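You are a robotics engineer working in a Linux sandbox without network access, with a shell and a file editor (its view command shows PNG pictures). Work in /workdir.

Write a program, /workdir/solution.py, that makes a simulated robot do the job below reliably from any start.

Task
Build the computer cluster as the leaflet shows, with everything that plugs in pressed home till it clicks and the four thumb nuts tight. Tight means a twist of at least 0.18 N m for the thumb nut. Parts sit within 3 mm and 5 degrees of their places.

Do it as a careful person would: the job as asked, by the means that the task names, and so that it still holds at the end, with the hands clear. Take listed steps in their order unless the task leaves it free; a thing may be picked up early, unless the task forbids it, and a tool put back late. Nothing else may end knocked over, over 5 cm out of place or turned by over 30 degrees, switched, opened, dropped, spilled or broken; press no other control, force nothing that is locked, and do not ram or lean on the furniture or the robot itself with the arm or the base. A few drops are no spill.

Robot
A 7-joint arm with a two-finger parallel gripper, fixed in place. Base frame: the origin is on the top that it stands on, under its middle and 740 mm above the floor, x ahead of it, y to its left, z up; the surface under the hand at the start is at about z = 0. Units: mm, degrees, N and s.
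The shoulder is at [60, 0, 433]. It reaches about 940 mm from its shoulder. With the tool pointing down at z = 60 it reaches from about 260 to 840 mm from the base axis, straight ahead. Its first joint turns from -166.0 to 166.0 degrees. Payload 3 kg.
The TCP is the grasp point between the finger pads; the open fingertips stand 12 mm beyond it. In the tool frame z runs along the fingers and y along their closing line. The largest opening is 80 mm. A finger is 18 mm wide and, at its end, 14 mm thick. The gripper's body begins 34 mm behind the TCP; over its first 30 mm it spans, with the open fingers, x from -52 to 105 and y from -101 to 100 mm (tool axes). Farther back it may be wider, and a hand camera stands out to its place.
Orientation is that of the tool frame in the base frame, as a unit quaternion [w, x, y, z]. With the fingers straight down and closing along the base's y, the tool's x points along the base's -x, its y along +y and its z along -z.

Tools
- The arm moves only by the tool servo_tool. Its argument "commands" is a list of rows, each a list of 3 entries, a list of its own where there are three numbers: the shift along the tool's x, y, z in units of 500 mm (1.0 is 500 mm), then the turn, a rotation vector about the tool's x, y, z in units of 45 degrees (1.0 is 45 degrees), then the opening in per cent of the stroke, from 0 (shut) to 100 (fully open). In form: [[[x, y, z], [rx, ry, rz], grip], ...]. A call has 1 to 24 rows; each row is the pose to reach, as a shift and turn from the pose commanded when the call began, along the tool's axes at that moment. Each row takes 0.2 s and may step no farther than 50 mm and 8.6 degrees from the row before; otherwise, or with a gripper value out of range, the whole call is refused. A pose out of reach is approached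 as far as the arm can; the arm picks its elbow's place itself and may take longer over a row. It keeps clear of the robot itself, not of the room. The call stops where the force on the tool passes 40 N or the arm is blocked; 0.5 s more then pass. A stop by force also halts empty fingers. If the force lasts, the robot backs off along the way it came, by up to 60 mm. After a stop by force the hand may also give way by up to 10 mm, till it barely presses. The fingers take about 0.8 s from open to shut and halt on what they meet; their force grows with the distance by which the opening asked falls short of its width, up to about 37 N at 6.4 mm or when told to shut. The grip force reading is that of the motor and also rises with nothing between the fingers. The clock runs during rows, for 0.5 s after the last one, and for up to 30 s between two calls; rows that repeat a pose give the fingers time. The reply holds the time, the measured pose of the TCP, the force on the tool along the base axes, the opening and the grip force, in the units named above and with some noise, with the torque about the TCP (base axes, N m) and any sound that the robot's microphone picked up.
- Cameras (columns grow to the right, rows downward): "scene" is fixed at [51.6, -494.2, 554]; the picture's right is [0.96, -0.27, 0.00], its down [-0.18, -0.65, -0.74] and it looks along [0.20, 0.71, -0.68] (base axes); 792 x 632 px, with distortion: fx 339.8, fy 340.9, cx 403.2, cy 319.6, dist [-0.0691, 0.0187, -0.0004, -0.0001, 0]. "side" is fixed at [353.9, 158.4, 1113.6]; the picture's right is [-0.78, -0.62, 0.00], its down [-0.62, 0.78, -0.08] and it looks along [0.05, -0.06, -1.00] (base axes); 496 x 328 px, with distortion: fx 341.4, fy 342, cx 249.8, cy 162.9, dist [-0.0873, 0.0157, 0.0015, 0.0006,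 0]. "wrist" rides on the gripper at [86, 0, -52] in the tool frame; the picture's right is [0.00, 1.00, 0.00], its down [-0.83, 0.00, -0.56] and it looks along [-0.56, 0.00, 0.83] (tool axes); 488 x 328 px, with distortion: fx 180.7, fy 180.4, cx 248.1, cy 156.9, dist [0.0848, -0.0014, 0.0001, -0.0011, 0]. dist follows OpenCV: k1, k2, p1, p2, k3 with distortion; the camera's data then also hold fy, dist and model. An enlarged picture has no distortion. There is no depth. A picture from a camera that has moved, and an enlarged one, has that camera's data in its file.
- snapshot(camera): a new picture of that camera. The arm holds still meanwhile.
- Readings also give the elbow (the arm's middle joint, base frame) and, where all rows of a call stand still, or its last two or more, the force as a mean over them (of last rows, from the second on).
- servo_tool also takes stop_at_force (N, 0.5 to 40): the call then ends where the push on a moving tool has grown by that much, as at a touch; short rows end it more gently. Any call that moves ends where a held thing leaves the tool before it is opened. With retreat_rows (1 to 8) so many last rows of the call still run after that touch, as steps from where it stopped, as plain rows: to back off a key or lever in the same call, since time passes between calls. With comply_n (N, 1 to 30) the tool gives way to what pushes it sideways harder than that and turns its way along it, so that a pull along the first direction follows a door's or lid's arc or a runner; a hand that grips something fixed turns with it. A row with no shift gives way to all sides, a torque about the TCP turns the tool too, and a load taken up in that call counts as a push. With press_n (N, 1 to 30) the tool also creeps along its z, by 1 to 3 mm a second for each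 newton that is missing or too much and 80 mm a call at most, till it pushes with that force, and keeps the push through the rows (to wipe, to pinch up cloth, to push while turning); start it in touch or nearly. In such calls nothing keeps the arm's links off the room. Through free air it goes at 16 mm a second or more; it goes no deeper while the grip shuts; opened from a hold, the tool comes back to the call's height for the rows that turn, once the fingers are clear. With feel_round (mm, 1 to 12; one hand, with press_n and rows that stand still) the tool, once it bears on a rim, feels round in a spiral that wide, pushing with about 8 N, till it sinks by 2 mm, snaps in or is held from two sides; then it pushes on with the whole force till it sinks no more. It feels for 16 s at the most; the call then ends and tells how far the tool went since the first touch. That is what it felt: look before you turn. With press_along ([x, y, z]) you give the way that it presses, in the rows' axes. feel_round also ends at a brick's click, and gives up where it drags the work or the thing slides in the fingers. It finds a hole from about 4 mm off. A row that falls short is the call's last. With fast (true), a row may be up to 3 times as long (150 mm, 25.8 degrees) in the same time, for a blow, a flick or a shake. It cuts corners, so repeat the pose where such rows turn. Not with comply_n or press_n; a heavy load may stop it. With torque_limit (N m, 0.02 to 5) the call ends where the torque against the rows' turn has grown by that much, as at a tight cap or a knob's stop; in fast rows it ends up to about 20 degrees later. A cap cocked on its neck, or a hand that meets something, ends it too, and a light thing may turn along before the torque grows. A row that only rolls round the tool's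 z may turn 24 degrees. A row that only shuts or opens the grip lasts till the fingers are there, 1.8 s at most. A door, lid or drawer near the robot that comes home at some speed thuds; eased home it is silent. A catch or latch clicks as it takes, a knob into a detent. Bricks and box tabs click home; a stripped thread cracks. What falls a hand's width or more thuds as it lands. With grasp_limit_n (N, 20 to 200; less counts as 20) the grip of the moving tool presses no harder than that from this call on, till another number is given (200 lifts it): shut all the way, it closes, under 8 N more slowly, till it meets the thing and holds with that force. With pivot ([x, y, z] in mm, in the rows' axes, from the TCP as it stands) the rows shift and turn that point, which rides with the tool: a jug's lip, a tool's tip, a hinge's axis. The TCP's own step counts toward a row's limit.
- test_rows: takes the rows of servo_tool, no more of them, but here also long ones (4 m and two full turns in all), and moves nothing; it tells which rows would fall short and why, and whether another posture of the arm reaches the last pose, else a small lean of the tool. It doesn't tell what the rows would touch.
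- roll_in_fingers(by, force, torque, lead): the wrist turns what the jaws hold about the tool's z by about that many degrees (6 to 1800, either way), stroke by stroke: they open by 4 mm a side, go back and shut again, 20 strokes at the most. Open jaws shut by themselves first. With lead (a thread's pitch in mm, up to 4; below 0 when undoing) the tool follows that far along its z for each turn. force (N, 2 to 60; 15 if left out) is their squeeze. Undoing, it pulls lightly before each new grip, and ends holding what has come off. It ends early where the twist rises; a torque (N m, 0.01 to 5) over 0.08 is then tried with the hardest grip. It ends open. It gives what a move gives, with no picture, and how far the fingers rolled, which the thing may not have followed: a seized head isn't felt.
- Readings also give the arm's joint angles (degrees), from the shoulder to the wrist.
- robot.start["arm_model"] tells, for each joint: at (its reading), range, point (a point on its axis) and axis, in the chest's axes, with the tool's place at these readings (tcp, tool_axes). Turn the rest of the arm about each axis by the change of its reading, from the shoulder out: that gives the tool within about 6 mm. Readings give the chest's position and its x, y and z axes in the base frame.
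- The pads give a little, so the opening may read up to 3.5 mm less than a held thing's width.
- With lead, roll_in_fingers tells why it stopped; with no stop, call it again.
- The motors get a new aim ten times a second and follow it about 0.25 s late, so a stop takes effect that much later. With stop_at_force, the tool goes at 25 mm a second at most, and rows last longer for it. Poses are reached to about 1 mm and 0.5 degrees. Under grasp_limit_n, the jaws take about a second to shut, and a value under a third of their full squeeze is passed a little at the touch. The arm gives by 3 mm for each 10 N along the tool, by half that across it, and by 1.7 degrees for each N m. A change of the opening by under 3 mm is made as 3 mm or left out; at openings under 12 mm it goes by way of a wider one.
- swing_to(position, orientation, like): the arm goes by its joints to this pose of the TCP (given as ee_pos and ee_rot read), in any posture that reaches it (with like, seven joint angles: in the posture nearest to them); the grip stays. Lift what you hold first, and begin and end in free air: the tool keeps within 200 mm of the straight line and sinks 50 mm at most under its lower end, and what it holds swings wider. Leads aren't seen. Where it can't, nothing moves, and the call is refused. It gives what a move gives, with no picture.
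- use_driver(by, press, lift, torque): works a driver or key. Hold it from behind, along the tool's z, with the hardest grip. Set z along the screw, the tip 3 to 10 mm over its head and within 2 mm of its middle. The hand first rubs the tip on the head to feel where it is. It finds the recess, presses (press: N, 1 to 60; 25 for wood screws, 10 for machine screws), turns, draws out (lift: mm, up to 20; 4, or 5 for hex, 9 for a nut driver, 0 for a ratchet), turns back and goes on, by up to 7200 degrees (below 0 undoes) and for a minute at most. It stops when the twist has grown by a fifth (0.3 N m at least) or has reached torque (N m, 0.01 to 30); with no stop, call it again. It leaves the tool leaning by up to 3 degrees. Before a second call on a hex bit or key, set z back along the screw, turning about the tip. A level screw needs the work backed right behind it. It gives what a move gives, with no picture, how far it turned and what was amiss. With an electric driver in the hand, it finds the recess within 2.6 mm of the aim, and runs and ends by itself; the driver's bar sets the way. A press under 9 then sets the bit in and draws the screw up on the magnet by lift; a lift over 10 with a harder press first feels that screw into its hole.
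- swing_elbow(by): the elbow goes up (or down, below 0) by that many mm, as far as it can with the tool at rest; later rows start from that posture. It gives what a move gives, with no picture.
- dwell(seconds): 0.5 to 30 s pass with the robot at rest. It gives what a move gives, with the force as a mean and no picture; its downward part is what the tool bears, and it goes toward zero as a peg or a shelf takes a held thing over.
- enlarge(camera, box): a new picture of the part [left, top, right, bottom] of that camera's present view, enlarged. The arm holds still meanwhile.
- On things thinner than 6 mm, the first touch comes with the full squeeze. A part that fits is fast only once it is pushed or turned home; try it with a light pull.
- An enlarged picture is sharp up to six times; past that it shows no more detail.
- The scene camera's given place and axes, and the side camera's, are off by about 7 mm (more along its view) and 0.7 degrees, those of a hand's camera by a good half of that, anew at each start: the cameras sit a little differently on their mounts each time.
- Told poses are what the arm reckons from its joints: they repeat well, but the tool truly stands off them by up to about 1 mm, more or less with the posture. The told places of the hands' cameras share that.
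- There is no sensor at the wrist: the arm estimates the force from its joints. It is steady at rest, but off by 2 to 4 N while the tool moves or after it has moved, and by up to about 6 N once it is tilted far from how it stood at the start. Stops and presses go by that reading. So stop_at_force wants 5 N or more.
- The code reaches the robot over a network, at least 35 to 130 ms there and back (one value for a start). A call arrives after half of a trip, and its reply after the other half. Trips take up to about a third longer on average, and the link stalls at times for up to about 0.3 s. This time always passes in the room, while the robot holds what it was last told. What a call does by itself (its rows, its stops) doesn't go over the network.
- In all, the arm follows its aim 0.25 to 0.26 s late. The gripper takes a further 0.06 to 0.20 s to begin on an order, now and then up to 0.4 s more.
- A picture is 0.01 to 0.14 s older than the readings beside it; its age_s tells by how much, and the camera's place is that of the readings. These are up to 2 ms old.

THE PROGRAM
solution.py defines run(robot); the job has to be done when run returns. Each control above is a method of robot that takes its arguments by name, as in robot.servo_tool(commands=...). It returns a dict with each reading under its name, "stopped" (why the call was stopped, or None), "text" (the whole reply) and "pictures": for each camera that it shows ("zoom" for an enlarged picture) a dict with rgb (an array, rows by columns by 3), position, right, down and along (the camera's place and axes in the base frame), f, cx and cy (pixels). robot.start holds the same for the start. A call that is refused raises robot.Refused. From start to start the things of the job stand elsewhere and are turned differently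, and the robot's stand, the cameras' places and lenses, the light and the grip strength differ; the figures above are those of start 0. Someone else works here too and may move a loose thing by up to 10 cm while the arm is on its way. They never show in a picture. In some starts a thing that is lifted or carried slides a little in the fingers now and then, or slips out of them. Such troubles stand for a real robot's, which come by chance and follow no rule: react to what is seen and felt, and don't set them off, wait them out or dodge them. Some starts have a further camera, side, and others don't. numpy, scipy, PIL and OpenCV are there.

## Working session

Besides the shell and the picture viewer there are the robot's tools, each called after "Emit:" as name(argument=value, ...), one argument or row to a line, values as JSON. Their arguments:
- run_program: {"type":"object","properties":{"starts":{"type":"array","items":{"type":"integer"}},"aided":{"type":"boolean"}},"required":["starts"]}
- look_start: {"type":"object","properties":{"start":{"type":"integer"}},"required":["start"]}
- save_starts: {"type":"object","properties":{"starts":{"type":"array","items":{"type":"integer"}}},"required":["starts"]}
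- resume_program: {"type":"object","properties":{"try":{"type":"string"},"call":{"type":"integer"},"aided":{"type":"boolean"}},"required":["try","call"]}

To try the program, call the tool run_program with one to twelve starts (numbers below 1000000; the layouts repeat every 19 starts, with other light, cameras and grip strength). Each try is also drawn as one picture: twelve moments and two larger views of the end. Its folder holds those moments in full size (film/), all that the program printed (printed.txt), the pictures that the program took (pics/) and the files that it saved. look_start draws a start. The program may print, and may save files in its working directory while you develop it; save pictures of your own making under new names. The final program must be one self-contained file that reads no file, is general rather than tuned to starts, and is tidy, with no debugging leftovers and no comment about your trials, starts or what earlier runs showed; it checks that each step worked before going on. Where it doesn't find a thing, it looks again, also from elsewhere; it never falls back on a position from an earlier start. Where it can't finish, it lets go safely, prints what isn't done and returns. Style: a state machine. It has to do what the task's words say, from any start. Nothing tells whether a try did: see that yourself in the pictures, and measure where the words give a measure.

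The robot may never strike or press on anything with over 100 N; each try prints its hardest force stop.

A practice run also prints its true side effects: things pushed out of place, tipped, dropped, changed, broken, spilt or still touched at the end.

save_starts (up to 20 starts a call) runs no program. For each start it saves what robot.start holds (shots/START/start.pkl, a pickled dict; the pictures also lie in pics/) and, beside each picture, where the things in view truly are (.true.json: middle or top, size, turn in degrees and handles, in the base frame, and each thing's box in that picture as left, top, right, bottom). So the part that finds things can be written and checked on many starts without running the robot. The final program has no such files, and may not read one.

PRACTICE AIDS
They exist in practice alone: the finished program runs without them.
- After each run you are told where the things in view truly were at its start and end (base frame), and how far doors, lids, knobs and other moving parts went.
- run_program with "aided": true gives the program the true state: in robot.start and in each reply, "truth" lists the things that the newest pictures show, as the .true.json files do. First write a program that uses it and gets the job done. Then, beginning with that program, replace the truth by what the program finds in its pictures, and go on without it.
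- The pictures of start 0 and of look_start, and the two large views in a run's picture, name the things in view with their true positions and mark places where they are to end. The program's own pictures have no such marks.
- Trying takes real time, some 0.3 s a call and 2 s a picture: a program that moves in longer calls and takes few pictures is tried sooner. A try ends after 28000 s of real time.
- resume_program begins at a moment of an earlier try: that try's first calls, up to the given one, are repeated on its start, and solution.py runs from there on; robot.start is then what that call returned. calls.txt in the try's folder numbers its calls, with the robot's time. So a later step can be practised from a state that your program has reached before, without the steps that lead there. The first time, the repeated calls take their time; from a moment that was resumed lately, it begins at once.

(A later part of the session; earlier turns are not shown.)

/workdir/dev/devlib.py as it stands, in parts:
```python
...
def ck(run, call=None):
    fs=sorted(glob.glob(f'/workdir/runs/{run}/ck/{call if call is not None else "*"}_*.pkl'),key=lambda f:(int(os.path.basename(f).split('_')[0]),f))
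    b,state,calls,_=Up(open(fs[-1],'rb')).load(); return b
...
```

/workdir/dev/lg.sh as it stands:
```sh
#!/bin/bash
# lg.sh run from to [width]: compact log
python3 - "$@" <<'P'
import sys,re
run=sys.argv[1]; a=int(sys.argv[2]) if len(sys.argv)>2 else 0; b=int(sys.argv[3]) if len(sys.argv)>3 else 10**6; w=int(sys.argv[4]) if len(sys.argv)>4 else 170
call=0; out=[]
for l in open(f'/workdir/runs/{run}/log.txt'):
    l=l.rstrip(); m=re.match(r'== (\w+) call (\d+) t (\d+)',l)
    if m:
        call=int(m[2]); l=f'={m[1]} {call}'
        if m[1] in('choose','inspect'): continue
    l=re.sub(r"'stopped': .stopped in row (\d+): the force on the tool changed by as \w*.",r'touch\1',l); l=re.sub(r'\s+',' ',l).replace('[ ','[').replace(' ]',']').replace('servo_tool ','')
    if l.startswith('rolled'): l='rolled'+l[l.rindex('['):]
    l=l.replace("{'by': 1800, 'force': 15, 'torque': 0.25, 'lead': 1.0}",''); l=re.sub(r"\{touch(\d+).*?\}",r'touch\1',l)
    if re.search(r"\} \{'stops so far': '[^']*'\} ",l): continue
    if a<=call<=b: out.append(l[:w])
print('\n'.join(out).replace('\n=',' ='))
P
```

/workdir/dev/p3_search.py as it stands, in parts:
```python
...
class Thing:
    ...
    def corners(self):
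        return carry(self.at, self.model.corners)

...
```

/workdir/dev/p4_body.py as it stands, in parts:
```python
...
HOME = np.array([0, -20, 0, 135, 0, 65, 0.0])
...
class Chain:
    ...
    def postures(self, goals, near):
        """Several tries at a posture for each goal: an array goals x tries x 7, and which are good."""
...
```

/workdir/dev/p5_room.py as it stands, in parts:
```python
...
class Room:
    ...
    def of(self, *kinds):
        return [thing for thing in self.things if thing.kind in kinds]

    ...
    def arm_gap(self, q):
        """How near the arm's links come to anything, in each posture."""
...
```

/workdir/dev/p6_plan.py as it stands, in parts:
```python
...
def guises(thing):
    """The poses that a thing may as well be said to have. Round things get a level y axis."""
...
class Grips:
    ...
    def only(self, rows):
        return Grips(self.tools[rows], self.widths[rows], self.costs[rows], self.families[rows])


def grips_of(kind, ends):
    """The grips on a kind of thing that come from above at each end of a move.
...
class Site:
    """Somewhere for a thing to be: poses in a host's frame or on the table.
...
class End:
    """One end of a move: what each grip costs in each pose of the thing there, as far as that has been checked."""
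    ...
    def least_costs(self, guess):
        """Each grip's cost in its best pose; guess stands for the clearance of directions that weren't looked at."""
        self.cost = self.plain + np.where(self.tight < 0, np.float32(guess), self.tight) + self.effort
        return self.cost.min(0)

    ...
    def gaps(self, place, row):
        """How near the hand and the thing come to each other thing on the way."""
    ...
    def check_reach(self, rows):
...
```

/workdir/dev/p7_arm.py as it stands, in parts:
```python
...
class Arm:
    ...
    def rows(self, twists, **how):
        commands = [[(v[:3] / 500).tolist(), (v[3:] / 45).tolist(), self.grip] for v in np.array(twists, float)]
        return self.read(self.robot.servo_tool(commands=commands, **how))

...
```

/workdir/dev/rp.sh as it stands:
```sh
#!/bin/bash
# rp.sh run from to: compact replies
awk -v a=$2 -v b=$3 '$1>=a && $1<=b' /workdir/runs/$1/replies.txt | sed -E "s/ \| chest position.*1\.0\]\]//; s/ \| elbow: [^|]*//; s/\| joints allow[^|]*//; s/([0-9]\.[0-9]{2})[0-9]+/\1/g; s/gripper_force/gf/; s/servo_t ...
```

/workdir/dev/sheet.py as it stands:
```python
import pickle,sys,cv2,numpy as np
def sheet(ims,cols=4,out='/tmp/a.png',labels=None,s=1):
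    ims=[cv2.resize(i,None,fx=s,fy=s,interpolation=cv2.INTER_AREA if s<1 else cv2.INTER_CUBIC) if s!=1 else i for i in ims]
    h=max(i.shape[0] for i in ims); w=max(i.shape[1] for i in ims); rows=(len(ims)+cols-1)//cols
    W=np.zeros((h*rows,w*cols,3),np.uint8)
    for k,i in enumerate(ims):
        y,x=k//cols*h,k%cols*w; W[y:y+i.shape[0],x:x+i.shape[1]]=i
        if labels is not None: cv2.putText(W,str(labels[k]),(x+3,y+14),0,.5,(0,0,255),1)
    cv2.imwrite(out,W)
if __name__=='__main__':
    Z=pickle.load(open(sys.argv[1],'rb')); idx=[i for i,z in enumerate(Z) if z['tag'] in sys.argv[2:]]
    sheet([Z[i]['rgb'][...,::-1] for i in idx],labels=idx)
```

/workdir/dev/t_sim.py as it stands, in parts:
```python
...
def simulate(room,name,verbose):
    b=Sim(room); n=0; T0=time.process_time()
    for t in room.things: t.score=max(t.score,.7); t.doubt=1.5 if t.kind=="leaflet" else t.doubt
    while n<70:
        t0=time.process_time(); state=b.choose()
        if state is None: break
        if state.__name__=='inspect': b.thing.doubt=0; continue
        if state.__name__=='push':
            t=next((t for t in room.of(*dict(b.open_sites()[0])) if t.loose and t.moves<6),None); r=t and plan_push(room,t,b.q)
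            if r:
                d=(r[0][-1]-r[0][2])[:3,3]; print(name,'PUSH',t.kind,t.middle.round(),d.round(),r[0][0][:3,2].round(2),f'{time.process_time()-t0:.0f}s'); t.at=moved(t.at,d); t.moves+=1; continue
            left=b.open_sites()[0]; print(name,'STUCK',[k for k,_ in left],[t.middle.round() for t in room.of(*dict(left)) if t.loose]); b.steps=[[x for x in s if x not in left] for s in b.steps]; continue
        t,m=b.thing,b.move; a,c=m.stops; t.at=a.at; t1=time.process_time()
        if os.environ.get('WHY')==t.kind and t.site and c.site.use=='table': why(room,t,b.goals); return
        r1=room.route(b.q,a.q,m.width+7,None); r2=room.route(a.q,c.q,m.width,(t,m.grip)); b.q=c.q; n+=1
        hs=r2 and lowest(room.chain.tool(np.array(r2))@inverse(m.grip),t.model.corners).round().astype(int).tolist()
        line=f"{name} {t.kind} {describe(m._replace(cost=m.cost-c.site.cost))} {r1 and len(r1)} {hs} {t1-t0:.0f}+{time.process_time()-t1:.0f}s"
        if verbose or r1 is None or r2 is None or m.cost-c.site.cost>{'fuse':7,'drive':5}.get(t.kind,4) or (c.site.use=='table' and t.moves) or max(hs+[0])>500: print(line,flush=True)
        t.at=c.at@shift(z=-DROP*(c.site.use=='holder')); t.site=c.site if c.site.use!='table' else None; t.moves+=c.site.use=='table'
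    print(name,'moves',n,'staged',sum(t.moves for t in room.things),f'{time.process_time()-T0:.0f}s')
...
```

```bash
cd /workdir/dev; cat > t_p4.py <<'E'
from devlib import *
b=ck('023_start4'); room=b.room; t,=room.of('purple')
ends=[[Site("here",None,guises(t))]]; g=grips_of(t.kind,ends); g=g.only(np.isfinite(End(room,t,ends[0],g,HOME,()).plain.min(0)))
e=End(room,t,ends[0],g,HOME,()); tot=g.costs+e.least_costs(.3); rows=np.argsort(tot); lead=rows[np.sort(np.unique(g.families[rows],return_index=True)[1])]
e.check_reach(lead)
for r in lead:
    tool=t.at@g.tools[r]
    if tool[:2,2]@[.57,.82]>.2:
        q,there=room.chain.postures([tool],HOME)
        print(g.widths[r].round(),tool[:3,2].round(2),tool[:3,0].round(1),e.effort[0,r],there[0].astype(int),room.arm_gap(q[0]).round(),{(k.kind if k else None):round(float(v),1) for k,v in e.gaps(0,r).items() if v<3})
l,=room.of('leaflet'); print(l.corners.round())
E
python3 t_p4.py
```

```text
36.0 [ 0.14  0.22 -0.97] [-0.5 -0.8 -0.3] inf [0 0 0 0 0] [54. 54. 77. 55. 85.] {'leaflet': -12.5, 'purple': 1.5}
36.0 [ 0.14  0.22 -0.97] [0.5 0.8 0.3] inf [0 0 0 0 0] [55. 54. 95. 55. 84.] {'leaflet': -12.5, 'purple': 1.5}
36.0 [ 0.19  0.28 -0.94] [-0.5 -0.8 -0.3] 0.39028007 [1 1 0 1 0] [52. 52. 63. 52. 65.] {'leaflet': -15.7, 'purple': 1.7}
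36.0 [ 0.19  0.28 -0.94] [0.5 0.8 0.3] 0.5839299 [1 1 0 1 0] [ 52.  52. 108.  52.  78.] {'leaflet': -15.7, 'purple': 1.7}
36.0 [ 0.23  0.35 -0.91] [-0.5 -0.8 -0.4] 0.32516354 [1 1 0 1 0] [51. 51. 71. 51. 25.] {'leaflet': -18.6, 'drive': 2.2, 'purple': 0.5}
36.0 [ 0.23  0.35 -0.91] [0.5 0.8 0.4] 0.5157849 [1 1 0 1 0] [51. 51. 79. 51. 22.] {'leaflet': -18.6, 'purple': 0.5}
36.0 [ 0.28  0.42 -0.87] [0.5 0.7 0.5] 0.51318794 [1 1 0 1 0] [50. 50. 79. 50. 66.] {'leaflet': -20.9, 'purple': 1.2}
36.0 [ 0.28  0.42 -0.87] [-0.5 -0.7 -0.5] 0.32953084 [1 1 0 1 0] [50. 50. 57. 50. 79.] {'leaflet': -20.9, 'card tray': -0.9, 'drive': -5.1, 'purple': 1.2}
36.0 [ 0.32  0.48 -0.82] [0.5 0.7 0.6] 0.5109727 [1 1 0 1 0] [49. 37. 93. 49. 39.] {'leaflet': -24.7, 'purple': 0.9}
36.0 [ 0.36  0.53 -0.77] [0.4 0.6 0.6] 0.52927715 [1 1 1 1 0] [44. 17. 20. 38. 49.] {'leaflet': -24.7, 'purple': 0.3}
36.0 [ 0.32  0.48 -0.82] [-0.5 -0.7 -0.6] 0.33853334 [1 1 0 1 0] [ 50.  39. 100.  50.  41.] {'leaflet': -24.7, 'card tray': -5.4, 'drive': -10.5, 'purple': 2.0}
36.0 [ 0.39  0.59 -0.71] [0.4 0.6 0.7] 0.5753179 [0 1 1 1 0] [48.  5. 23. 24. 48.] {'leaflet': -29.7, 'purple': 0.6}
36.0 [ 0.42  0.64 -0.64] [0.4 0.5 0.8] 0.7709104 [1 1 0 1 1] [47. -0. 12. 15. 47.] {'leaflet': -26.6, 'purple': 1.3}
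36.0 [ 0.45  0.68 -0.57] [0.3 0.5 0.8] inf [0 1 0 1 0] [ 53. -14.  18.   2.  46.] {'leaflet': -28.6, 'drive': 2.3}
36.0 [ 0.36  0.53 -0.77] [-0.4 -0.6 -0.6] 0.35924625 [1 1 1 1 0] [48. 20. 21. 48. 32.] {'leaflet': -24.7, 'card tray': -5.4, 'drive': -12.4}
[[621. 590. -63.]
 [520. 589.   2.]
 [783. 592. 186.]
 [682. 591. 251.]
 [626. 170. -64.]
 [526. 169.   2.]
 [788. 172. 185.]
 [688. 171. 251.]]
```

```bash
cd /workdir/dev; ls /tmp/room*.pkl | tr '\n' ' '; sed -i 's/if state is None: break/if state is None or state.__name__=="finish": break/' t_sim.py; (timeout 500 python3 t_sim.py q 0 1 2 4 5 6 7 8 > /tmp/s1.txt 2>&1 & timeout 500 python3 t_sim.py q 9 10 11 12 13 14 15 16 > /tmp/s2.txt 2>&1; wait); grep -hE "PUSH|STUCK|moves|None|Error" /tmp/s1.txt /tmp/s2.txt | cut -c1-170
```

```text
/tmp/room1.pkl /tmp/room10.pkl /tmp/room11.pkl /tmp/room12.pkl /tmp/room14.pkl /tmp/room15.pkl /tmp/room4.pkl /tmp/room9.pkl 0 STUCK ['red', 'yellow', 'blue', 'purple'] []
0 STUCK ['drive', 'drive', 'drive', 'drive'] []
0 STUCK ['fuse'] []
0 STUCK ['power'] []
0 STUCK ['spacer', 'spacer', 'spacer', 'spacer'] []
0 STUCK ['nut', 'nut', 'nut', 'nut'] []
0 moves 2 staged 0 3s
1 STUCK ['drive'] []
1 STUCK ['spacer'] []
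1 moves 31 staged 4 58s
2 STUCK ['red', 'yellow', 'blue', 'purple'] []
2 STUCK ['drive', 'drive', 'drive', 'drive'] []
2 STUCK ['fuse'] []
2 STUCK ['power'] []
2 STUCK ['spacer', 'spacer', 'spacer', 'spacer'] []
2 STUCK ['deck'] [array([582., 176.,  12.])]
2 STUCK ['nut', 'nut', 'nut', 'nut'] []
2 moves 1 staged 0 12s
4 moves 36 staged 6 61s
5 STUCK ['red', 'yellow', 'blue', 'purple'] []
5 STUCK ['drive', 'drive', 'drive', 'drive'] []
5 STUCK ['fuse'] []
5 STUCK ['power'] []
5 STUCK ['spacer', 'spacer', 'spacer', 'spacer'] []
5 STUCK ['deck'] [array([576., 179.,  12.])]
5 STUCK ['nut', 'nut', 'nut', 'nut'] []
5 moves 1 staged 0 8s
6 STUCK ['red', 'yellow', 'blue', 'purple'] []
6 STUCK ['drive', 'drive', 'drive', 'drive'] []
6 STUCK ['fuse'] []
6 STUCK ['power'] []
6 STUCK ['spacer', 'spacer', 'spacer', 'spacer'] []
6 STUCK ['deck'] [array([ 563., -111.,   12.])]
6 STUCK ['nut', 'nut', 'nut', 'nut'] []
6 moves 1 staged 0 3s
7 STUCK ['red', 'yellow', 'blue', 'purple'] []
7 STUCK ['drive', 'drive', 'drive', 'drive'] []
7 STUCK ['fuse'] []
7 STUCK ['power'] []
7 STUCK ['spacer', 'spacer', 'spacer', 'spacer'] []
7 STUCK ['deck'] [array([ 496., -351.,   12.])]
7 STUCK ['nut', 'nut', 'nut', 'nut'] []
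7 moves 1 staged 0 4s
8 STUCK ['red', 'yellow', 'blue', 'purple'] []
8 STUCK ['drive', 'drive', 'drive', 'drive'] []
8 STUCK ['fuse'] []
8 STUCK ['power'] []
8 STUCK ['spacer', 'spacer', 'spacer', 'spacer'] []
8 STUCK ['deck'] [array([ 653., -163.,   11.])]
8 STUCK ['nut', 'nut', 'nut', 'nut'] []
8 moves 1 staged 0 6s
9 moves 36 staged 6 66s
10 moves 35 staged 5 65s
11 STUCK ['nut'] []
11 moves 37 staged 8 59s
12 PUSH fuse [ 609. -211.    2.] [-25. -43.   0.] [ 0.    0.34 -0.94] 2s
12 moves 34 staged 5 74s
13 STUCK ['red', 'yellow', 'blue', 'purple'] []
13 STUCK ['drive', 'drive', 'drive', 'drive'] []
13 STUCK ['fuse'] []
13 STUCK ['power'] []
13 STUCK ['spacer', 'spacer', 'spacer', 'spacer'] []
13 STUCK ['nut', 'nut', 'nut', 'nut'] []
13 moves 2 staged 0 2s
14 moves 36 staged 6 86s
```

```bash
cd /workdir/dev; for r in 9 12 14; do echo "== $r"; grep -E "PICK nut|== (tighten|release|insert)" /workdir/runs/023_start$r/log.txt | tail -8 | cut -c1-130; grep -E "^stroke" /workdir/runs/023_start$r/log.txt | awk '{printf "%s/%s ", $2,$3} END{print ""}' | cut -c1-900; done; cat t_wall.py | head -20
```

```text
== 9
PICK nut 2.5 w25 tcp[ 0  0 17] -> goal 0° [470. -91.   0.] -0° [336. -49.  81.]
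== insert call 1577 t 1928 wall 2885 cpu 274 272MB
== tighten call 1581 t 1933 wall 2895 cpu 274 272MB
== release call 1642 t 2044 wall 3147 cpu 277 272MB
PICK nut 2.9 w25 tcp[ 0  0 17] -> goal 0° [ 543. -204.    0.] -0° [233. -49.  81.]
== insert call 1686 t 2095 wall 3218 cpu 282 272MB
== tighten call 1690 t 2100 wall 3225 cpu 282 272MB
== release call 1843 t 2305 wall 3767 cpu 285 272MB
160/160 260/260 260/260 260/260 260/260 260/260 260/260 260/260 260/196 260/34 260/3 260/19 260/80 260/1 260/4 260/17 60/61 80/81 80/81 80/81 80/80 80/81 80/80 80/81 80/81 80/81 80/81 80/81 80/80 80/80 80/81 80/81 80/80 80/80 80/80 80/80 80/80 80/80 80/80 80/80 80/80 80/80 80/80 80/58 80/2 80/19 80/34 80/61 80/80 80/0 80/0 80/31 90/6 80/2 80/2 
== 12
== release call 1745 t 2297 wall 3344 cpu 333 273MB
== insert call 1780 t 2344 wall 3413 cpu 339 273MB
== insert call 1800 t 2366 wall 3452 cpu 342 273MB
== release call 1804 t 2372 wall 3462 cpu 342 273MB
PICK nut 3.1 w25 tcp[ 0  0 17] -> goal 1° [ 380. -106.    1.] 0° [335. -51.  80.]
== insert call 1852 t 2431 wall 3558 cpu 348 273MB
== tighten call 1856 t 2437 wall 3570 cpu 348 273MB
== release call 1945 t 2597 wall 4043 cpu 353 273MB
130/131 260/260 260/82 260/260 260/260 260/261 260/260 260/260 260/260 260/131 260/26 260/24 260/120 260/0 260/260 260/67 260/2 260/8 260/260 260/189 260/2 260/1 260/1 
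== 14
PICK nut 2.7 w25 tcp[ 0  0 17] -> goal 0° [ 249. -477.    0.] 0° [335. -51.  81.]
== insert call 1809 t 2225 wall 3169 cpu 315 253MB
== tighten call 1813 t 2231 wall 3177 cpu 315 253MB
== release call 1862 t 2328 wall 3413 cpu 318 253MB
PICK nut 2.3 w25 tcp[ 0  0 17] -> goal 0° [ 547. -304.    0.] 0° [233. -52.  80.]
== insert call 1901 t 2373 wall 3477 cpu 322 253MB
== tighten call 1905 t 2379 wall 3486 cpu 322 253MB
== release call 2054 t 2590 wall 4253 cpu 326 253MB
190/190 260/260 260/260 260/260 260/260 260/260 260/261 260/260 260/146 260/28 260/16 260/23 260/1 60/60 80/80 80/80 80/80 80/80 80/81 80/81 80/81 80/80 80/80 80/80 80/81 70/70 80/80 70/70 70/70 70/70 70/70 70/70 70/70 70/70 70/70 70/70 70/70 70/70 70/70 70/54 70/70 70/70 70/70 70/4 70/17 70/59 80/80 80/80 80/0 70/1 70/2 
import re,sys,collections
for run in sys.argv[1:]:
    L=[re.match(r'== (\w+) call (\d+) t (\d+) wall (\d+) cpu (\d+)',l) for l in open(f'/workdir/runs/{run}/log.txt')]; L=[(m[1],*map(int,m.groups()[1:])) for m in L if m]
    S=collections.defaultdict(lambda:[0,0,0,0,0])
    for a,b in zip(L,L[1:]):
        s=S[a[0]]; s[0]+=1
        for k in range(1,5): s[k]+=b[k]-a[k]
    print(run,' '.join(f'{k}:{v[0]}x c{v[1]} t{v[2]} w{v[3]} p{v[4]} |' for k,v in sorted(S.items(),key=lambda kv:-kv[1][3]) if v[3]>40))
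```

```bash
cd /workdir/dev; grep -E "^stroke" /workdir/runs/023_start12/log.txt | awk '{printf "%s/%s/%s ", $2,$3,$6} END{print ""}'; ./rp.sh 023_start12 1893 1912 300;  grep -E "^stroke" /workdir/runs/023_start9/log.txt | awk '{printf "%s/%s ", $3,$6} END{print ""}'; python3 t_wall.py 023_start9 023_start14
```

```text
130/131/0.01 260/260/-0.07 260/82/-0.15 260/260/-0.19 260/260/-0.13 260/261/-0.14 260/260/0.0 260/260/-0.1 260/260/-0.07 260/131/-0.09 260/26/0.0 260/24/-0.1 260/120/-0.07 260/0/-0.09 260/260/0.02 260/67/-0.18 260/2/-0.15 260/8/0.09 260/260/-0.07 260/189/-0.03 260/2/0.04 260/1/-0.22 260/1/-0.32 
1893 {'torque_limit': 0.22} [0.   0.   0.72] time: 2519.0 ee_pos: [335.6, -52.0, 98.0] force: [-0.5, 2.7, -2.2] torque: [0.0, -0.14, -0.09] grip_width: 24.0 gf: 22.7 q: [-16.4, 24.4, -10.1, 154.6, -107.0, -3.6, -135.9]| stops so far: 1, the hardest at 40 N stopped in row 8: the torque grew by the am
1894 {} [0. 0. 0.] time: 2520.2 ee_pos: [335.6, -52.0, 98.0] force: [-0.8, 2.3, -2.8] mean force: [-0.99, 2.13, -2.73] torque: [-0.11, -0.13, -0.17] grip_width: 32.0 gf: 0.0 q: [-16.1, 24.4, -10.3, 154.7, -106.6, -3.6, -136.1]| stops so far: 1, the hardest at 40 N
1895 {} [0. 0. 0.] time: 2522.2 ee_pos: [335.6, -51.9, 97.5] force: [-1.0, 1.2, -1.4] torque: [-0.17, -0.21, -0.17] grip_width: 32.0 gf: 0.0 q: [-7.2, 28.8, -6.8, 142.3, -165.0, -9.4, -195.5]| stops so far: 1, the hardest at 40 N
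1896 {} [0. 0. 0.] time: 2523.4 ee_pos: [335.6, -52.6, 97.7] force: [-2.5, -5.2, -0.5] mean force: [-1.6, -1.92, -1.39] torque: [0.03, -0.21, -0.31] grip_width: 24.6 gf: 23.4 q: [-7.3, 28.8, -6.8, 142.3, -164.9, -9.5, -195.4]| stops so far: 1, the hardest at 40 N
1897 {'torque_limit': 0.22} [0.   0.   0.48] time: 2524.7 ee_pos: [334.4, -52.0, 97.4] force: [-3.0, 2.3, -2.0] torque: [-0.24, 0.03, 0.0] grip_width: 24.0 gf: 23.2 q: [-7.4, 28.4, -9.6, 143.9, -154.0, -8.8, -182.7]| stops so far: 1, the hardest at 40 N stopped in row 3: the torque grew by the amoun
1898 {} [0. 0. 0.] time: 2525.9 ee_pos: [335.2, -52.3, 97.4] force: [-0.8, 2.5, -1.5] mean force: [-1.3, 2.57, -1.76] torque: [-0.28, 0.0, -0.06] grip_width: 32.0 gf: 0.1 q: [-7.2, 28.5, -9.9, 143.7, -154.0, -9.0, -182.7]| stops so far: 1, the hardest at 40 N
1899 {} [0. 0. 0.] time: 2526.7 ee_pos: [335.1, -52.3, 97.5] force: [-0.7, 0.8, -2.4] torque: [-0.09, -0.08, -0.14] grip_width: 32.0 gf: 0.0 q: [-7.1, 28.7, -7.3, 142.6, -163.9, -9.3, -190.7]| stops so far: 1, the hardest at 40 N
1900 {} [0. 0. 0.] time: 2527.9 ee_pos: [335.0, -52.1, 97.4] force: [-1.4, -1.1, -1.1] mean force: [-0.72, 1.23, -2.19] torque: [-0.1, -0.09, -0.26] grip_width: 24.6 gf: 22.6 q: [-7.0, 28.8, -7.3, 142.5, -163.8, -9.3, -190.7]| stops so far: 1, the hardest at 40 N
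1901 {'torque_limit': 0.22} [0.   0.   0.18] time: 2529.2 ee_pos: [335.3, -52.2, 97.3] force: [-1.4, 2.3, -2.1] torque: [-0.23, -0.14, -0.1] grip_width: 24.3 gf: 22.6 q: [-6.7, 28.5, -10.4, 143.7, -153.5, -9.2, -179.3]| stops so far: 1, the hardest at 40 N stopped in row 2: the torque grew by the am
1902 {} [0. 0. 0.] time: 2530.4 ee_pos: [335.3, -52.2, 97.3] force: [-0.3, 2.0, -2.2] mean force: [-0.6, 2.04, -2.24] torque: [-0.29, -0.03, -0.1] grip_width: 32.3 gf: 0.0 q: [-6.7, 28.6, -10.4, 143.7, -153.5, -9.2, -179.3]| stops so far: 1, the hardest at 40 N
1903 {} [0. 0. 0.] time: 2531.5 ee_pos: [335.1, -51.8, 97.4] force: [-1.7, 2.0, -3.0] torque: [-0.2, -0.21, -0.1] grip_width: 32.3 gf: 0.1 q: [-7.3, 28.9, -6.8, 142.2, -165.0, -9.7, -195.4]| stops so far: 1, the hardest at 40 N
1904 {} [0. 0. 0.] time: 2532.7 ee_pos: [335.1, -52.2, 97.4] force: [-1.4, 1.0, -2.8] mean force: [-1.61, 0.76, -2.71] torque: [-0.03, -0.16, 0.06] grip_width: 24.0 gf: 22.3 q: [-7.3, 29.0, -6.8, 142.2, -165.0, -9.7, -195.5]| stops so far: 1, the hardest at 40 N
1905 {'torque_limit': 0.22} [0.   0.   0.18] time: 2536.2 ee_pos: [335.5, -52.0, 97.0] force: [-0.9, 0.4, -1.9] torque: [-0.03, -0.06, -0.07] grip_width: 24.0 gf: 22.6 q: [-10.8, 25.2, -15.1, 154.3, -105.5, -5.7, -146.6]| stops so far: 1, the hardest at 40 N stopped in row 6: the torque grew by the 
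1906 {} [0. 0. 0.] time: 2537.4 ee_pos: [335.5, -52.0, 96.9] force: [-1.5, 1.3, -1.8] mean force: [-1.4, 1.26, -1.79] torque: [-0.15, -0.11, -0.08] grip_width: 32.0 gf: 0.1 q: [-10.8, 25.2, -15.1, 154.3, -105.6, -5.7, -146.6]| stops so far: 1, the hardest at 40 N
1907 {} [0. 0. 0.] time: 2539.4 ee_pos: [335.6, -52.0, 97.0] force: [-1.7, 2.9, -3.3] torque: [-0.31, -0.18, -0.26] grip_width: 32.0 gf: 0.0 q: [-7.6, 29.0, -7.1, 142.3, -163.2, -9.6, -198.2]| stops so far: 1, the hardest at 40 N
1908 {} [0. 0. 0.] time: 2540.8 ee_pos: [335.4, -52.3, 97.0] force: [-2.9, -1.9, -2.4] mean force: [-2.12, 1.73, -3.36] torque: [-0.18, -0.19, -0.31] grip_width: 24.0 gf: 23.3 q: [-7.6, 29.0, -7.1, 142.3, -163.2, -9.6, -198.2]| stops so far: 1, the hardest at 40 N
1909 {'torque_limit': 0.22} [0. 0. 0.] time: 2541.8 ee_pos: [335.5, -52.4, 97.0] force: [-2.4, -0.1, -1.6] torque: [-0.09, -0.32, -0.09] grip_width: 24.0 gf: 23.2 q: [-8.2, 29.0, -6.6, 142.3, -163.7, -9.6, -197.7]| stops so far: 1, the hardest at 40 N stopped in row 2: the torque grew by the amount 
1910 {} [0. 0. 0.] time: 2543.0 ee_pos: [335.4, -52.4, 96.9] force: [-1.9, 2.0, -2.1] mean force: [-1.89, 1.95, -2.14] torque: [-0.15, -0.26, -0.06] grip_width: 32.0 gf: 0.0 q: [-8.2, 29.0, -6.6, 142.3, -163.7, -9.6, -197.7]| stops so far: 1, the hardest at 40 N
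1911 {} [0. 0. 0.] time: 2543.8 ee_pos: [335.5, -52.4, 96.9] force: [-2.0, 2.0, -2.1] mean force: [-1.9, 1.97, -2.18] torque: [-0.15, -0.27, -0.06] grip_width: 32.0 gf: 0.1 q: [-8.2, 29.0, -6.6, 142.3, -163.7, -9.6, -197.7]| stops so far: 1, the hardest at 40 N
1912 {} [0. 0. 0.] time: 2545.2 ee_pos: [335.5, -52.4, 96.9] force: [-2.0, 1.9, -2.0] mean force: [-1.91, 1.94, -1.97] torque: [-0.34, -0.18, 0.18] grip_width: 24.0 gf: 22.8 q: [-8.3, 29.0, -6.5, 142.3, -163.8, -9.6, -197.9]| stops so far: 1, the hardest at 40 N
160/-0.29 260/-0.07 260/-0.1 260/-0.08 260/-0.03 260/-0.15 260/-0.07 260/-0.09 196/-0.05 34/-0.29 3/-0.08 19/-0.12 80/-0.2 1/-0.29 4/-0.42 17/-0.13 61/-0.02 81/-0.15 81/-0.1 81/-0.12 80/-0.06 81/-0.09 80/-0.12 81/-0.12 81/-0.08 81/-0.09 81/-0.01 81/-0.14 80/-0.15 80/-0.05 81/-0.06 81/-0.22 80/-0.06 80/-0.12 80/-0.12 80/-0.18 80/-0.09 80/-0.05 80/-0.15 80/-0.1 80/-0.16 80/-0.15 80/-0.13 58/-0.24 2/-0.1 19/-0.2 34/-0.2 61/0.1 80/0.06 0/0.11 0/-0.14 31/-0.1 6/0.0 2/0.11 2/0.02 
023_start9 tighten:2x c214 t316 w794 p6 | align:31x c351 t288 w570 p53 | pick:36x c406 t515 w487 p7 | insert:28x c146 t242 w439 p10 | bring:38x c138 t299 w429 p28 | inspect:34x c267 t337 w367 p33 | take_stock:1x c105 t73 w273 p76 | lift:34x c102 t84 w177 p31 | release:33x c86 t111 w125 p0 | choose:72x c0 t0 w44 p35 |
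023_start14 tighten:2x c198 t308 w1003 p7 | align:34x c385 t314 w597 p60 | pick:39x c457 t572 w551 p10 | bring:44x c154 t349 w492 p34 | insert:29x c151 t248 w388 p13 | inspect:35x c268 t363 w370 p35 | take_stock:1x c102 t71 w263 p70 | lift:39x c117 t99 w202 p32 | search_near:4x c94 t86 w140 p18 | release:36x c94 t127 w134 p0 | choose:80x c0 t0 w44 p42 | put_down:8x c15 t36 w41 p0 |
```

```bash
cd /workdir/dev; awk '$1>=1903 && $1<=1925 || $1>=1975 && $1<=1985' /workdir/runs/023_start14/replies.txt | sed -E 's/^([0-9]+) servo_tool (\{[^}]*\}).*ee_pos: (\[[^]]*\]).*\| force: (\[[^]]*\]).*grip_width: ([0-9.]+).*joint angles: (\[[^]]*\]).*tool.s z of: (\[[^]]*\]).*/\1 \3 \4 \5 \6 \7/' | cut -c1-170; grep -m1 "joints allow" /workdir/runs/023_start14/replies.txt | sed -E 's/.*(joints allow[^|]*).*/\1/'
```

```text
1903 [231.8, -51.4, 109.1] [-2.3, 0.9, 0.7] 24.1 [10.9, 19.4, -8.8, 164.5, 143.0, 4.7, 39.6] [70.0, -30.0]
1904 [231.5, -51.5, 107.9] [-1.9, 0.6, 1.4] 24.1 [9.9, 19.5, -8.0, 164.6, 141.8, 5.0, 39.9] [70.0, -30.0]
1905 [231.4, -51.5, 103.4] [-1.3, -0.1, -0.3] 23.9 [12.7, 20.8, -10.8, 164.2, 144.4, 6.4, 37.6] [70.0, -30.0]
1906 [231.7, -51.0, 103.3] [0.5, 1.7, -1.9] 23.9 [2.7, 21.0, -4.9, 162.4, 151.8, 3.9, 85.9] [10.0, -90.0]
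1907 [231.5, -50.8, 103.2] [0.5, 0.9, -2.4] 32.9 [2.7, 21.0, -5.0, 162.4, 151.8, 4.0, 85.8] [10.0, -90.0]
1908 [231.2, -51.6, 104.0] [-1.0, -0.4, -0.4] 32.9 [30.3, 21.4, -21.8, 167.3, 132.1, 11.0, 36.4] [90.0, -10.0]
1909 [231.1, -51.6, 103.8] [-1.8, -1.9, 1.5] 23.8 [31.1, 21.8, -22.1, 167.0, 133.4, 10.7, 35.9] [90.0, -10.0]
1910 [231.5, -50.5, 103.6] [0.6, -0.5, -0.8] 23.8 [4.0, 21.0, -5.7, 162.5, 151.5, 4.1, 86.7] [10.0, -90.0]
1911 [231.5, -51.5, 103.6] [1.0, -0.1, -1.1] 32.9 [3.8, 21.0, -5.7, 162.5, 151.3, 4.1, 86.7] [10.0, -90.0]
1912 [231.4, -51.4, 103.4] [-1.5, 3.5, 0.3] 32.9 [31.4, 21.7, -22.6, 167.3, 132.3, 11.4, 36.7] [90.0, -10.0]
1913 [231.3, -51.4, 103.2] [-0.7, 3.2, 0.2] 24.3 [31.5, 21.8, -22.7, 167.2, 132.6, 11.5, 36.7] [90.0, -10.0]
1914 [231.2, -50.6, 102.7] [-0.4, 0.3, -1.2] 24.3 [5.1, 21.1, -6.4, 162.7, 150.9, 4.4, 88.1] [10.0, -90.0]
1915 [231.5, -51.3, 102.8] [-0.7, 0.4, -1.1] 32.3 [5.0, 21.1, -6.4, 162.7, 150.7, 4.4, 87.9] [10.0, -90.0]
1916 [231.2, -51.1, 103.4] [-2.0, 0.9, 0.6] 32.3 [32.6, 21.9, -23.3, 167.4, 132.5, 11.6, 37.1] [90.0, -10.0]
1917 [231.3, -51.1, 103.1] [-2.2, 1.3, 0.3] 23.9 [32.8, 22.0, -23.4, 167.3, 132.8, 11.6, 37.0] [90.0, -10.0]
1918 [230.9, -50.8, 103.0] [0.7, 0.2, 0.4] 23.9 [5.0, 21.1, -6.1, 162.8, 149.6, 4.4, 89.4] [10.0, -90.0]
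1919 [230.8, -50.7, 102.9] [1.4, 0.5, 0.1] 31.9 [5.7, 20.9, -6.8, 163.1, 150.0, 5.0, 88.8] [10.0, -90.0]
1920 [230.7, -51.3, 102.4] [-0.2, 1.7, 0.4] 31.9 [33.2, 22.2, -23.7, 167.3, 132.8, 11.9, 36.9] [90.0, -10.0]
1921 [230.7, -51.1, 102.4] [0.2, 3.7, 0.8] 23.8 [33.1, 22.2, -23.5, 167.3, 132.9, 11.8, 37.3] [90.0, -10.0]
1922 [230.3, -50.8, 102.2] [-2.0, 1.6, -0.1] 23.8 [6.0, 21.2, -6.8, 162.8, 150.1, 4.7, 89.4] [10.0, -90.0]
1923 [231.7, -51.0, 102.5] [-1.0, 1.3, 1.2] 32.9 [5.9, 21.2, -6.8, 162.8, 149.8, 4.7, 89.2] [10.0, -90.0]
1924 [231.5, -51.2, 102.8] [-0.3, 0.6, 1.7] 32.9 [33.3, 22.2, -23.8, 167.4, 131.9, 12.0, 37.7] [90.0, -10.0]
1925 [231.2, -50.5, 102.8] [-0.2, 3.5, 1.0] 24.1 [33.3, 22.1, -23.7, 167.4, 132.1, 12.1, 37.8] [90.0, -10.0]
1975 [227.5, -52.0, 100.2] [-0.3, -0.5, 0.2] 32.7 [9.0, 21.7, -8.7, 163.6, 147.0, 6.0, 93.8] [10.0, -80.0]
1976 [231.1, -49.4, 100.1] [-2.4, 0.0, 0.3] 32.7 [33.1, 22.8, -23.4, 167.2, 133.0, 12.5, 47.0] [80.0, -20.0]
1977 [231.0, -47.7, 100.0] [-4.6, 7.0, -0.9] 24.3 [33.3, 22.7, -23.2, 167.1, 133.4, 12.5, 47.1] [80.0, -20.0]
1978 [227.2, -52.0, 99.8] [-6.7, -7.2, 1.2] 24.3 [9.0, 21.8, -8.8, 163.6, 146.9, 6.2, 93.1] [10.0, -90.0]
1979 [227.1, -52.0, 99.8] [1.1, 1.7, 0.7] 32.1 [9.2, 21.8, -8.9, 163.6, 147.0, 6.2, 93.0] [10.0, -80.0]
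1980 [230.8, -49.3, 99.9] [-2.5, 1.2, 0.7] 32.1 [33.0, 22.8, -23.4, 167.2, 133.1, 12.7, 46.8] [80.0, -20.0]
1981 [231.5, -47.1, 99.8] [-1.0, 8.7, 0.9] 23.6 [33.2, 22.7, -23.2, 167.2, 133.4, 12.7, 47.0] [80.0, -20.0]
1982 [227.4, -51.7, 99.7] [-8.5, -8.0, 1.7] 23.6 [8.8, 21.9, -8.5, 163.5, 146.9, 6.0, 93.5] [10.0, -90.0]
1983 [227.3, -51.7, 99.6] [-1.9, -0.1, -1.0] 32.7 [8.8, 21.9, -8.5, 163.5, 147.0, 6.1, 93.5] [10.0, -80.0]
1984 [231.4, -48.5, 99.9] [-2.6, 5.0, -2.7] 33.1 [33.2, 22.8, -23.4, 167.2, 133.2, 12.7, 46.6] [80.0, -20.0]
1985 [230.8, -47.1, 99.7] [-0.4, 12.0, 0.6] 23.6 [33.4, 22.6, -23.4, 167.3, 133.5, 12.9, 46.4] [80.0, -20.0]
joints allow a turn about the tool's z of: [160.0, -250.0] 
```

```bash
cd /workdir/dev; ./lg.sh 023_start9 1640 1692 150 | grep -E "glance|close|standoff|note|load"; echo; ./lg.sh 023_start14 1860 1906 150 | grep -E "glance|close|standoff|note|load"; awk '$1>=1610 && $1<=1642' /workdir/runs/023_start9/replies.txt | grep torque_limit | sed -E 's/^([0-9]+) servo_tool (\{[^}]*\}).*ee_pos: (\[[^]]*\]).*\| force: (\[[^]]*\]).*torque: (\[[^]]*\]).*joint angles: (\[[^]]*\]).*tool.s z of: (\[[^]]*\])(.*)/\1 \3 \4 \5 \6 \7 \8/' | cut -c1-330
```

```text
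[312] close nut [542.77 -203.65 8.27] 0.82 moved [0.63 2.62] up [-0.01 -0.02 1. 0.27] =pick 1654
[313] glance nut 0.74 [0.36 0.07 0.14] [-0.04 0.03 -0.]
[314] note nut 0.21 [0.01 0.01 0.01 0. -0.04 0.] 24.2 =lift 1668
[315] load nut 0.95 [0. 0. -0.] 24.2
[316] note nut 0.77 [-0.03 0.28 -0.42 0. 0.06 0.] 24.2 =bring 1671
[317] load nut 0.92 [-0. 0. -0.] 24.2
[318] glance deck 0.56 [0.07 -2.13 -0.34] [0.03 -0.01 -0.06]
[319] glance base 0.79 [-0.07 -0.64 -0.01] [0. -0. -0.]
[320] load nut 0.94 [0. 0. 0.] 24.2
[321] glance base 0.62 [0.47 -0.02 -0.01] [0. 0. -0.] =insert 1686
 standoff [-0.35 0.22 6.34 0.31 0.05 0.16] [0.7, -1.2, 2.3]
 standoff [-0.35 0.22 6.34 0.31 0.05 0.16] [0.7, -1.2, 2.3] =tighten 1690
 standoff [-0.35 0.22 6.34 0.31 0.05 0.16] [0.7, -1.2, 2.3]
 standoff [-0.44 0.12 6.34 0.12 -0.08 19.97] [0.8, -0.2, 0.4]
 standoff [-0.41 0.11 5.84 0.13 0.15 20.21] [-0.6, 0.6, 0.5]
 standoff [-0.61 0.02 5.64 0.12 -0.2 20.08] [2.0, -0.2, 1.1]
 standoff [-0.81 0.14 5.54 0.24 0.15 20.21] [0.9, 2.1, 1.8]
 standoff [-0.95 0.15 5.44 0.24 -0.08 20.21] [1.3, -2.9, -0.6]
 standoff [-0.13 0.22 5.04 0.47 -0.2 19.97] [0.7, -0.3, -0.4]
 standoff [-0.41 0.11 4.74 0.12 0.15 19.97] [2.4, 0.0, 1.9]
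 standoff [-0.44 0.3 4.54 0.13 0.27 20.08] [1.5, -1.2, 0.6]
 standoff [-0.57 0.18 4.64 0.01 0.04 19.97] [0.9, 0.4, 0.9]
 standoff [-0.43 0.42 3.94 0.47 -0.2 20.1] [1.7, 0.1, 1.1]
 standoff [-0.43 0.37 4.54 0.01 0.27 20.08] [1.3, -1.0, 1.4]
 standoff [-0.56 0.18 4.34 0.35 -0.08 19.85] [1.0, 0.0, 0.2]
 standoff [-0.73 0.18 3.94 0.01 0.27 19.85] [1.9, 0.5, 1.0]
 standoff [-0.73 0.09 3.44 0.35 -0.2 19.97] [1.0, 1.0, 1.8]
 standoff [-0.91 0.31 3.64 0.13 0.15 20.21] [0.1, 0.0, -1.1]
 standoff [-1.18 0.05 3.14 0.24 0.03 19.85] [4.7, 0.6, 0.5]
 standoff [-0.06 0.59 2.64 0.36 -0.08 20.08] [2.0, -2.8, 2.8]
 standoff [-0.39 0.43 2.54 0.12 -0.31 19.97] [0.9, -1.0, 1.6]
 standoff [-1.24 0.31 2.44 0.12 0.27 19.97] [1.7, -3.3, 0.9]
 standoff [-1.16 0.62 2.44 0.47 -0.08 19.97] [3.1, -1.8, 1.1]
 standoff [-0.62 0.54 2.24 0.24 0.15 20.08] [2.4, -3.0, 4.4]
 standoff [-0.08 0.85 2.24 0.24 0.03 19.85] [-0.2, -3.4, 1.4]
 standoff [-1.29 0.48 1.34 0.35 0.03 19.85] [3.1, -2.6, 1.7]
 standoff [-1.12 0.75 1.54 0.24 0.15 19.97] [4.2, 0.4, 2.2]
 standoff [-1.3 0.91 1.75 0.47 0.03 20.08] [3.3, -3.6, 1.0]
 standoff [-1.03 1.01 1.25 0.47 0.15 19.97] [1.5, -5.5, 0.3]
 standoff [-1.33 1.08 0.85 0.36 0.15 20.21] [2.3, -2.5, 1.6]
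 standoff [-1.01 1.78 0.15 0.36 0.03 22.19] [0.6, -1.4, 4.0]
 standoff [-0.96 1.76 0.34 0.24 -0.08 19.85] [1.9, 2.4, 5.6]
 standoff [-0.78 2.15 0.95 0.59 -0.08 21.61] [0.4, -3.0, 1.6]
 standoff [-1.22 2. 0.75 0.35 -0.19 18.12] [0.1, 0.6, 4.4]
 standoff [-0.47 2.34 0.94 0.12 -0.31 17.76] [-1.1, 0.0, 2.6]
 standoff [-1.34 2.15 0.14 0.12 -0.42 17.76] [1.8, 1.0, 1.0]
 standoff [-1.65 2.08 0.15 0.23 -0.42 17.18] [2.4, 1.5, 5.7]
 standoff [-1.84 2.08 0.15 0.23 -0.42 17.07] [2.7, 1.0, 3.7]
 standoff [-1.51 2.25 0.24 -0.21 -0.66 25.59] [0.2, 1.4, 0.2]
 standoff [-0.87 2.33 0.24 -0.34 -0.65 18.93] [1.7, -1.1, 0.2]
 standoff [-1.07 2.2 0.54 -0.11 -0.65 17.18] [-0.3, -0.9, 2.9]

[347] close nut [547.12 -303.83 8.24] 0.82 moved [0.85 6.22] up [-0.03 0. 1. 0.24] =pick 1872
[348] glance nut 0.61 [0.29 -0.16 -0.17] [-0.01 0.03 0.]
[349] note nut 0.33 [-0.04 -0. -0.08 -0. -0.16 -0.] 24.1 =lift 1883
[350] load nut 0.92 [0. 0. -0.] 24.1
[351] note nut 0.66 [-0.6 -0.04 0.1 0.18 0.49 0.] 24.1 =bring 1886
[352] load nut 0.91 [0. 0. -0.] 24.1
[353] glance deck 0.67 [-0.51 -0.44 -0.05] [0.01 0. 0.04]
[354] glance base 0.82 [-0.71 0.69 0.07] [0. -0. -0.]
[355] load nut 0.93 [0. -0. 0.] 24.1
[356] glance base 0.72 [-0.44 -0.26 0.05] [-0. 0. 0.] =insert 1901
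 standoff [0.06 0.05 6.15 -0.04 0.32 0.23] [-1.3, -0.1, -0.3]
 standoff [0.06 0.05 6.15 -0.04 0.32 0.23] [-1.3, -0.1, -0.3] =tighten 1905
 standoff [0.06 0.05 6.15 -0.04 0.32 0.23] [-1.3, -0.1, -0.3]
 standoff [0.38 0.24 6.55 0.19 -0.08 20.27] [-1.8, -1.9, 1.5]
 standoff [0.17 -0.07 5.95 -0.16 0.04 20.16] [-0.7, 3.2, 0.2]
 standoff [0.13 -0.34 5.84 -0.04 0.15 20.27] [-2.2, 1.3, 0.3]
 standoff [0.72 -0.31 5.15 0.07 0.15 20.05] [0.2, 3.7, 0.8]
 standoff [0.26 -0.96 5.54 -0.16 0.04 20.27] [-0.2, 3.5, 1.0]
 standoff [-0.04 -0.96 4.74 -0.16 0.04 20.27] [-1.0, 4.7, 0.2]
 standoff [-0.21 -0.71 5.04 0.07 0.27 20.39] [-1.5, 3.8, -0.9]
 standoff [0. -1.01 4.74 -0.27 0.27 19.94] [-2.5, 4.0, 1.9]
 standoff [0.13 -1.27 4.54 -0.16 0.15 20.16] [-1.8, 2.6, 1.5]
 standoff [0.69 -1.14 4.04 -0.04 0.27 19.94] [-3.5, 4.5, -0.2]
 standoff [0.06 -1.66 4.04 -0.16 0.04 19.94] [-1.2, 2.4, -1.5]
 standoff [0.26 -0.87 3.64 -0.16 0.18 10.21] [-1.5, 5.5, 0.1]
 standoff [-0.15 -2.09 3.74 0.07 0.04 20.16] [-2.9, 8.7, 0.8]
 standoff [-0.25 -1.7 3.14 0.07 0.18 9.98] [-1.9, 7.3, 0.4]
 standoff [0.05 -2.27 3.94 -0.16 0.18 10.1] [-1.3, 8.3, 1.2]
 standoff [-0.38 -2.5 3.44 -0.27 0.29 10.21] [-1.7, 8.6, -0.6]
 standoff [0.46 -1.81 3.04 -0.27 0.18 10.1] [-1.6, -0.5, 1.0]
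 standoff [0.45 -3.84 2.74 -0.39 0.18 10.21] [-4.6, 7.0, -0.9]
 standoff [-0.11 -4.51 2.53 -0.62 0.41 10.21] [-1.0, 8.7, 0.9]
 standoff [0.55 -4.51 2.43 -0.62 0.52 10.68] [-0.4, 12.0, 0.6]
 standoff [0.45 -3.9 2.44 -0.27 0.18 9.87] [-3.1, 9.4, 0.0]
 standoff [0.39 -4.3 1.84 -0.62 0.06 10.21] [-0.9, 10.3, -0.3]
 standoff [-0.34 -4.44 1.43 -0.73 0.52 10.21] [-0.7, 11.9, 0.0]
 standoff [0.46 -3.78 1.64 -0.5 0.52 10.79] [-2.2, 8.0, 1.0]
 standoff [0.69 -3.91 1.34 -0.62 0.41 10.21] [-1.8, 7.6, 0.5]
 standoff [0.42 -4.27 1.84 -0.5 0.29 10.21] [-3.4, 12.5, 3.9]
 standoff [2.62 -2.03 1.14 -0.39 -0.07 16.9] [-2.2, 9.0, 0.6]
 standoff [3.45 -0.43 0.75 -0.04 -0.18 16.45] [-2.8, 7.0, 1.1]
 standoff [2.76 -0.36 0.95 -0.5 -0.18 16.56] [0.3, 6.1, 0.8]
 standoff [3.25 -0.33 0.35 -0.04 -0.19 16.79] [-2.3, 4.4, 1.4]
 standoff [3.36 -0.14 0.25 -0.04 -0.18 13.21] [-1.7, 1.1, 1.4]
 standoff [3.96 0.03 -0.05 -0.16 -0.18 16.09] [-2.4, 4.5, -0.5]
 standoff [5.94 1.45 0.46 0.3 -0.19 17.37] [-1.5, 2.3, 0.6]
 standoff [5.84 1.79 0.06 0.42 -0.19 17.37] [-1.7, 2.4, 0.6]
 standoff [5.68 2.06 -0.34 0.3 -0.3 17.03] [-0.7, 1.6, 2.3]
 standoff [6.08 2.23 -0.44 0.18 -0.3 16.79] [0.9, -0.8, -0.1]
 standoff [6.36 1.97 -0.64 -0.05 -0.53 16.2] [-1.7, 0.5, 0.3]
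1610 [335.7, -50.9, 98.8] [2.7, -5.7, 2.8] [-0.2, 0.25, -0.09] [-45.2, 23.9, 15.4, 157.8, -99.4, 6.8, 108.7] [10.0, -360.0]  | chest position: [0.0, 0.2, 433.0] | chest axes: [[1.0, 0.0, 0.0], [0.0, 1.0, 0.0], [0.0, 0.0, 1.0]]
1614 [335.8, -50.8, 98.2] [4.8, 0.5, 1.1] [0.22, 0.11, -0.05] [-38.2, 23.6, 9.1, 157.2, -100.4, 4.1, 46.2] [70.0, -330.0]  | chest position: [0.0, 0.2, 433.0] | chest axes: [[1.0, 0.0, 0.0], [0.0, 1.0, 0.0001], [0.0, -0.0001, 1.0]] | stopped in row 10: the torque grew by the amount asked; the commanded pose is now the measured o
1618 [336.0, -50.4, 98.0] [1.6, 2.5, 2.3] [0.19, 0.13, -0.29] [-7.8, 27.1, -15.1, 148.6, -127.7, -8.3, -143.3] [300.0, -100.0]  | chest position: [0.0, 0.2, 433.0] | chest axes: [[1.0, 0.0, 0.0], [0.0, 1.0, 0.0], [0.0, 0.0, 1.0]] | stopped in row 3: the torque grew by the amount asked; the commanded pose is now the measured one
1622 [335.9, -50.9, 98.2] [-0.5, 0.3, 0.8] [-0.26, 0.23, -0.08] [-8.6, 28.7, -6.1, 142.4, -163.8, -9.6, -186.9] [360.0, -20.0]  | chest position: [0.0, 0.2, 433.0] | chest axes: [[1.0, 0.0, 0.0], [0.0, 1.0, -0.0001], [0.0, 0.0001, 1.0]] | stopped in row 2: the torque grew by the amount asked; the commanded pose is now the measur
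1626 [335.4, -50.8, 98.0] [-1.2, -1.4, 4.4] [0.02, 0.05, -0.12] [-8.5, 28.7, -8.1, 143.0, -157.0, -9.8, -186.5] [360.0, -30.0]  | chest position: [0.0, 0.2, 433.0] | chest axes: [[1.0, 0.0, 0.0], [0.0, 1.0, -0.0001], [0.0, 0.0001, 1.0]] | stopped in row 3: the torque grew by the amount asked; the commanded pose is now the measur
1630 [335.6, -50.5, 97.7] [-1.3, 1.4, 2.2] [0.02, 0.04, -0.2] [-8.1, 27.3, -14.6, 148.2, -129.5, -8.5, -159.8] [320.0, -90.0]  | chest position: [0.0, 0.2, 433.0] | chest axes: [[1.0, 0.0, 0.0], [0.0, 1.0, 0.0], [0.0, 0.0, 1.0]] | stopped in row 5: the torque grew by the amount asked; the commanded pose is now the measured one
1634 [335.1, -51.0, 97.6] [-1.5, -0.5, 0.6] [-0.24, 0.2, -0.29] [-8.8, 28.7, -5.7, 142.5, -164.6, -9.4, -196.1] [360.0, -10.0]  | chest position: [0.0, 0.2, 433.0] | chest axes: [[1.0, 0.0, 0.0], [0.0, 1.0, -0.0001], [0.0, 0.0001, 1.0]] | stopped in row 2: the torque grew by the amount asked; the commanded pose is now the measur
1638 [335.5, -51.2, 97.8] [-0.7, -2.8, 2.3] [-0.02, 0.28, -0.42] [-8.8, 28.8, -5.9, 142.3, -163.9, -9.7, -193.7] [360.0, -10.0]  | chest position: [0.0, 0.2, 433.0] | chest axes: [[1.0, -0.0001, 0.0], [0.0001, 1.0, -0.0001], [0.0, 0.0001, 1.0]] | stopped in row 2: the torque grew by the amount asked; the commanded pose is now th
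1642 [335.4, -51.2, 97.6] [-2.2, -0.9, 3.4] [0.12, -0.01, -0.13] [-7.9, 28.8, -8.4, 142.9, -157.5, -9.8, -185.3] [360.0, -30.0]  | chest position: [0.0, 0.2, 433.0] | chest axes: [[1.0, 0.0, 0.0], [0.0, 1.0, 0.0], [0.0, 0.0, 1.0]] | stopped in row 3: the torque grew by the amount asked; the commanded pose is now the measured one
```

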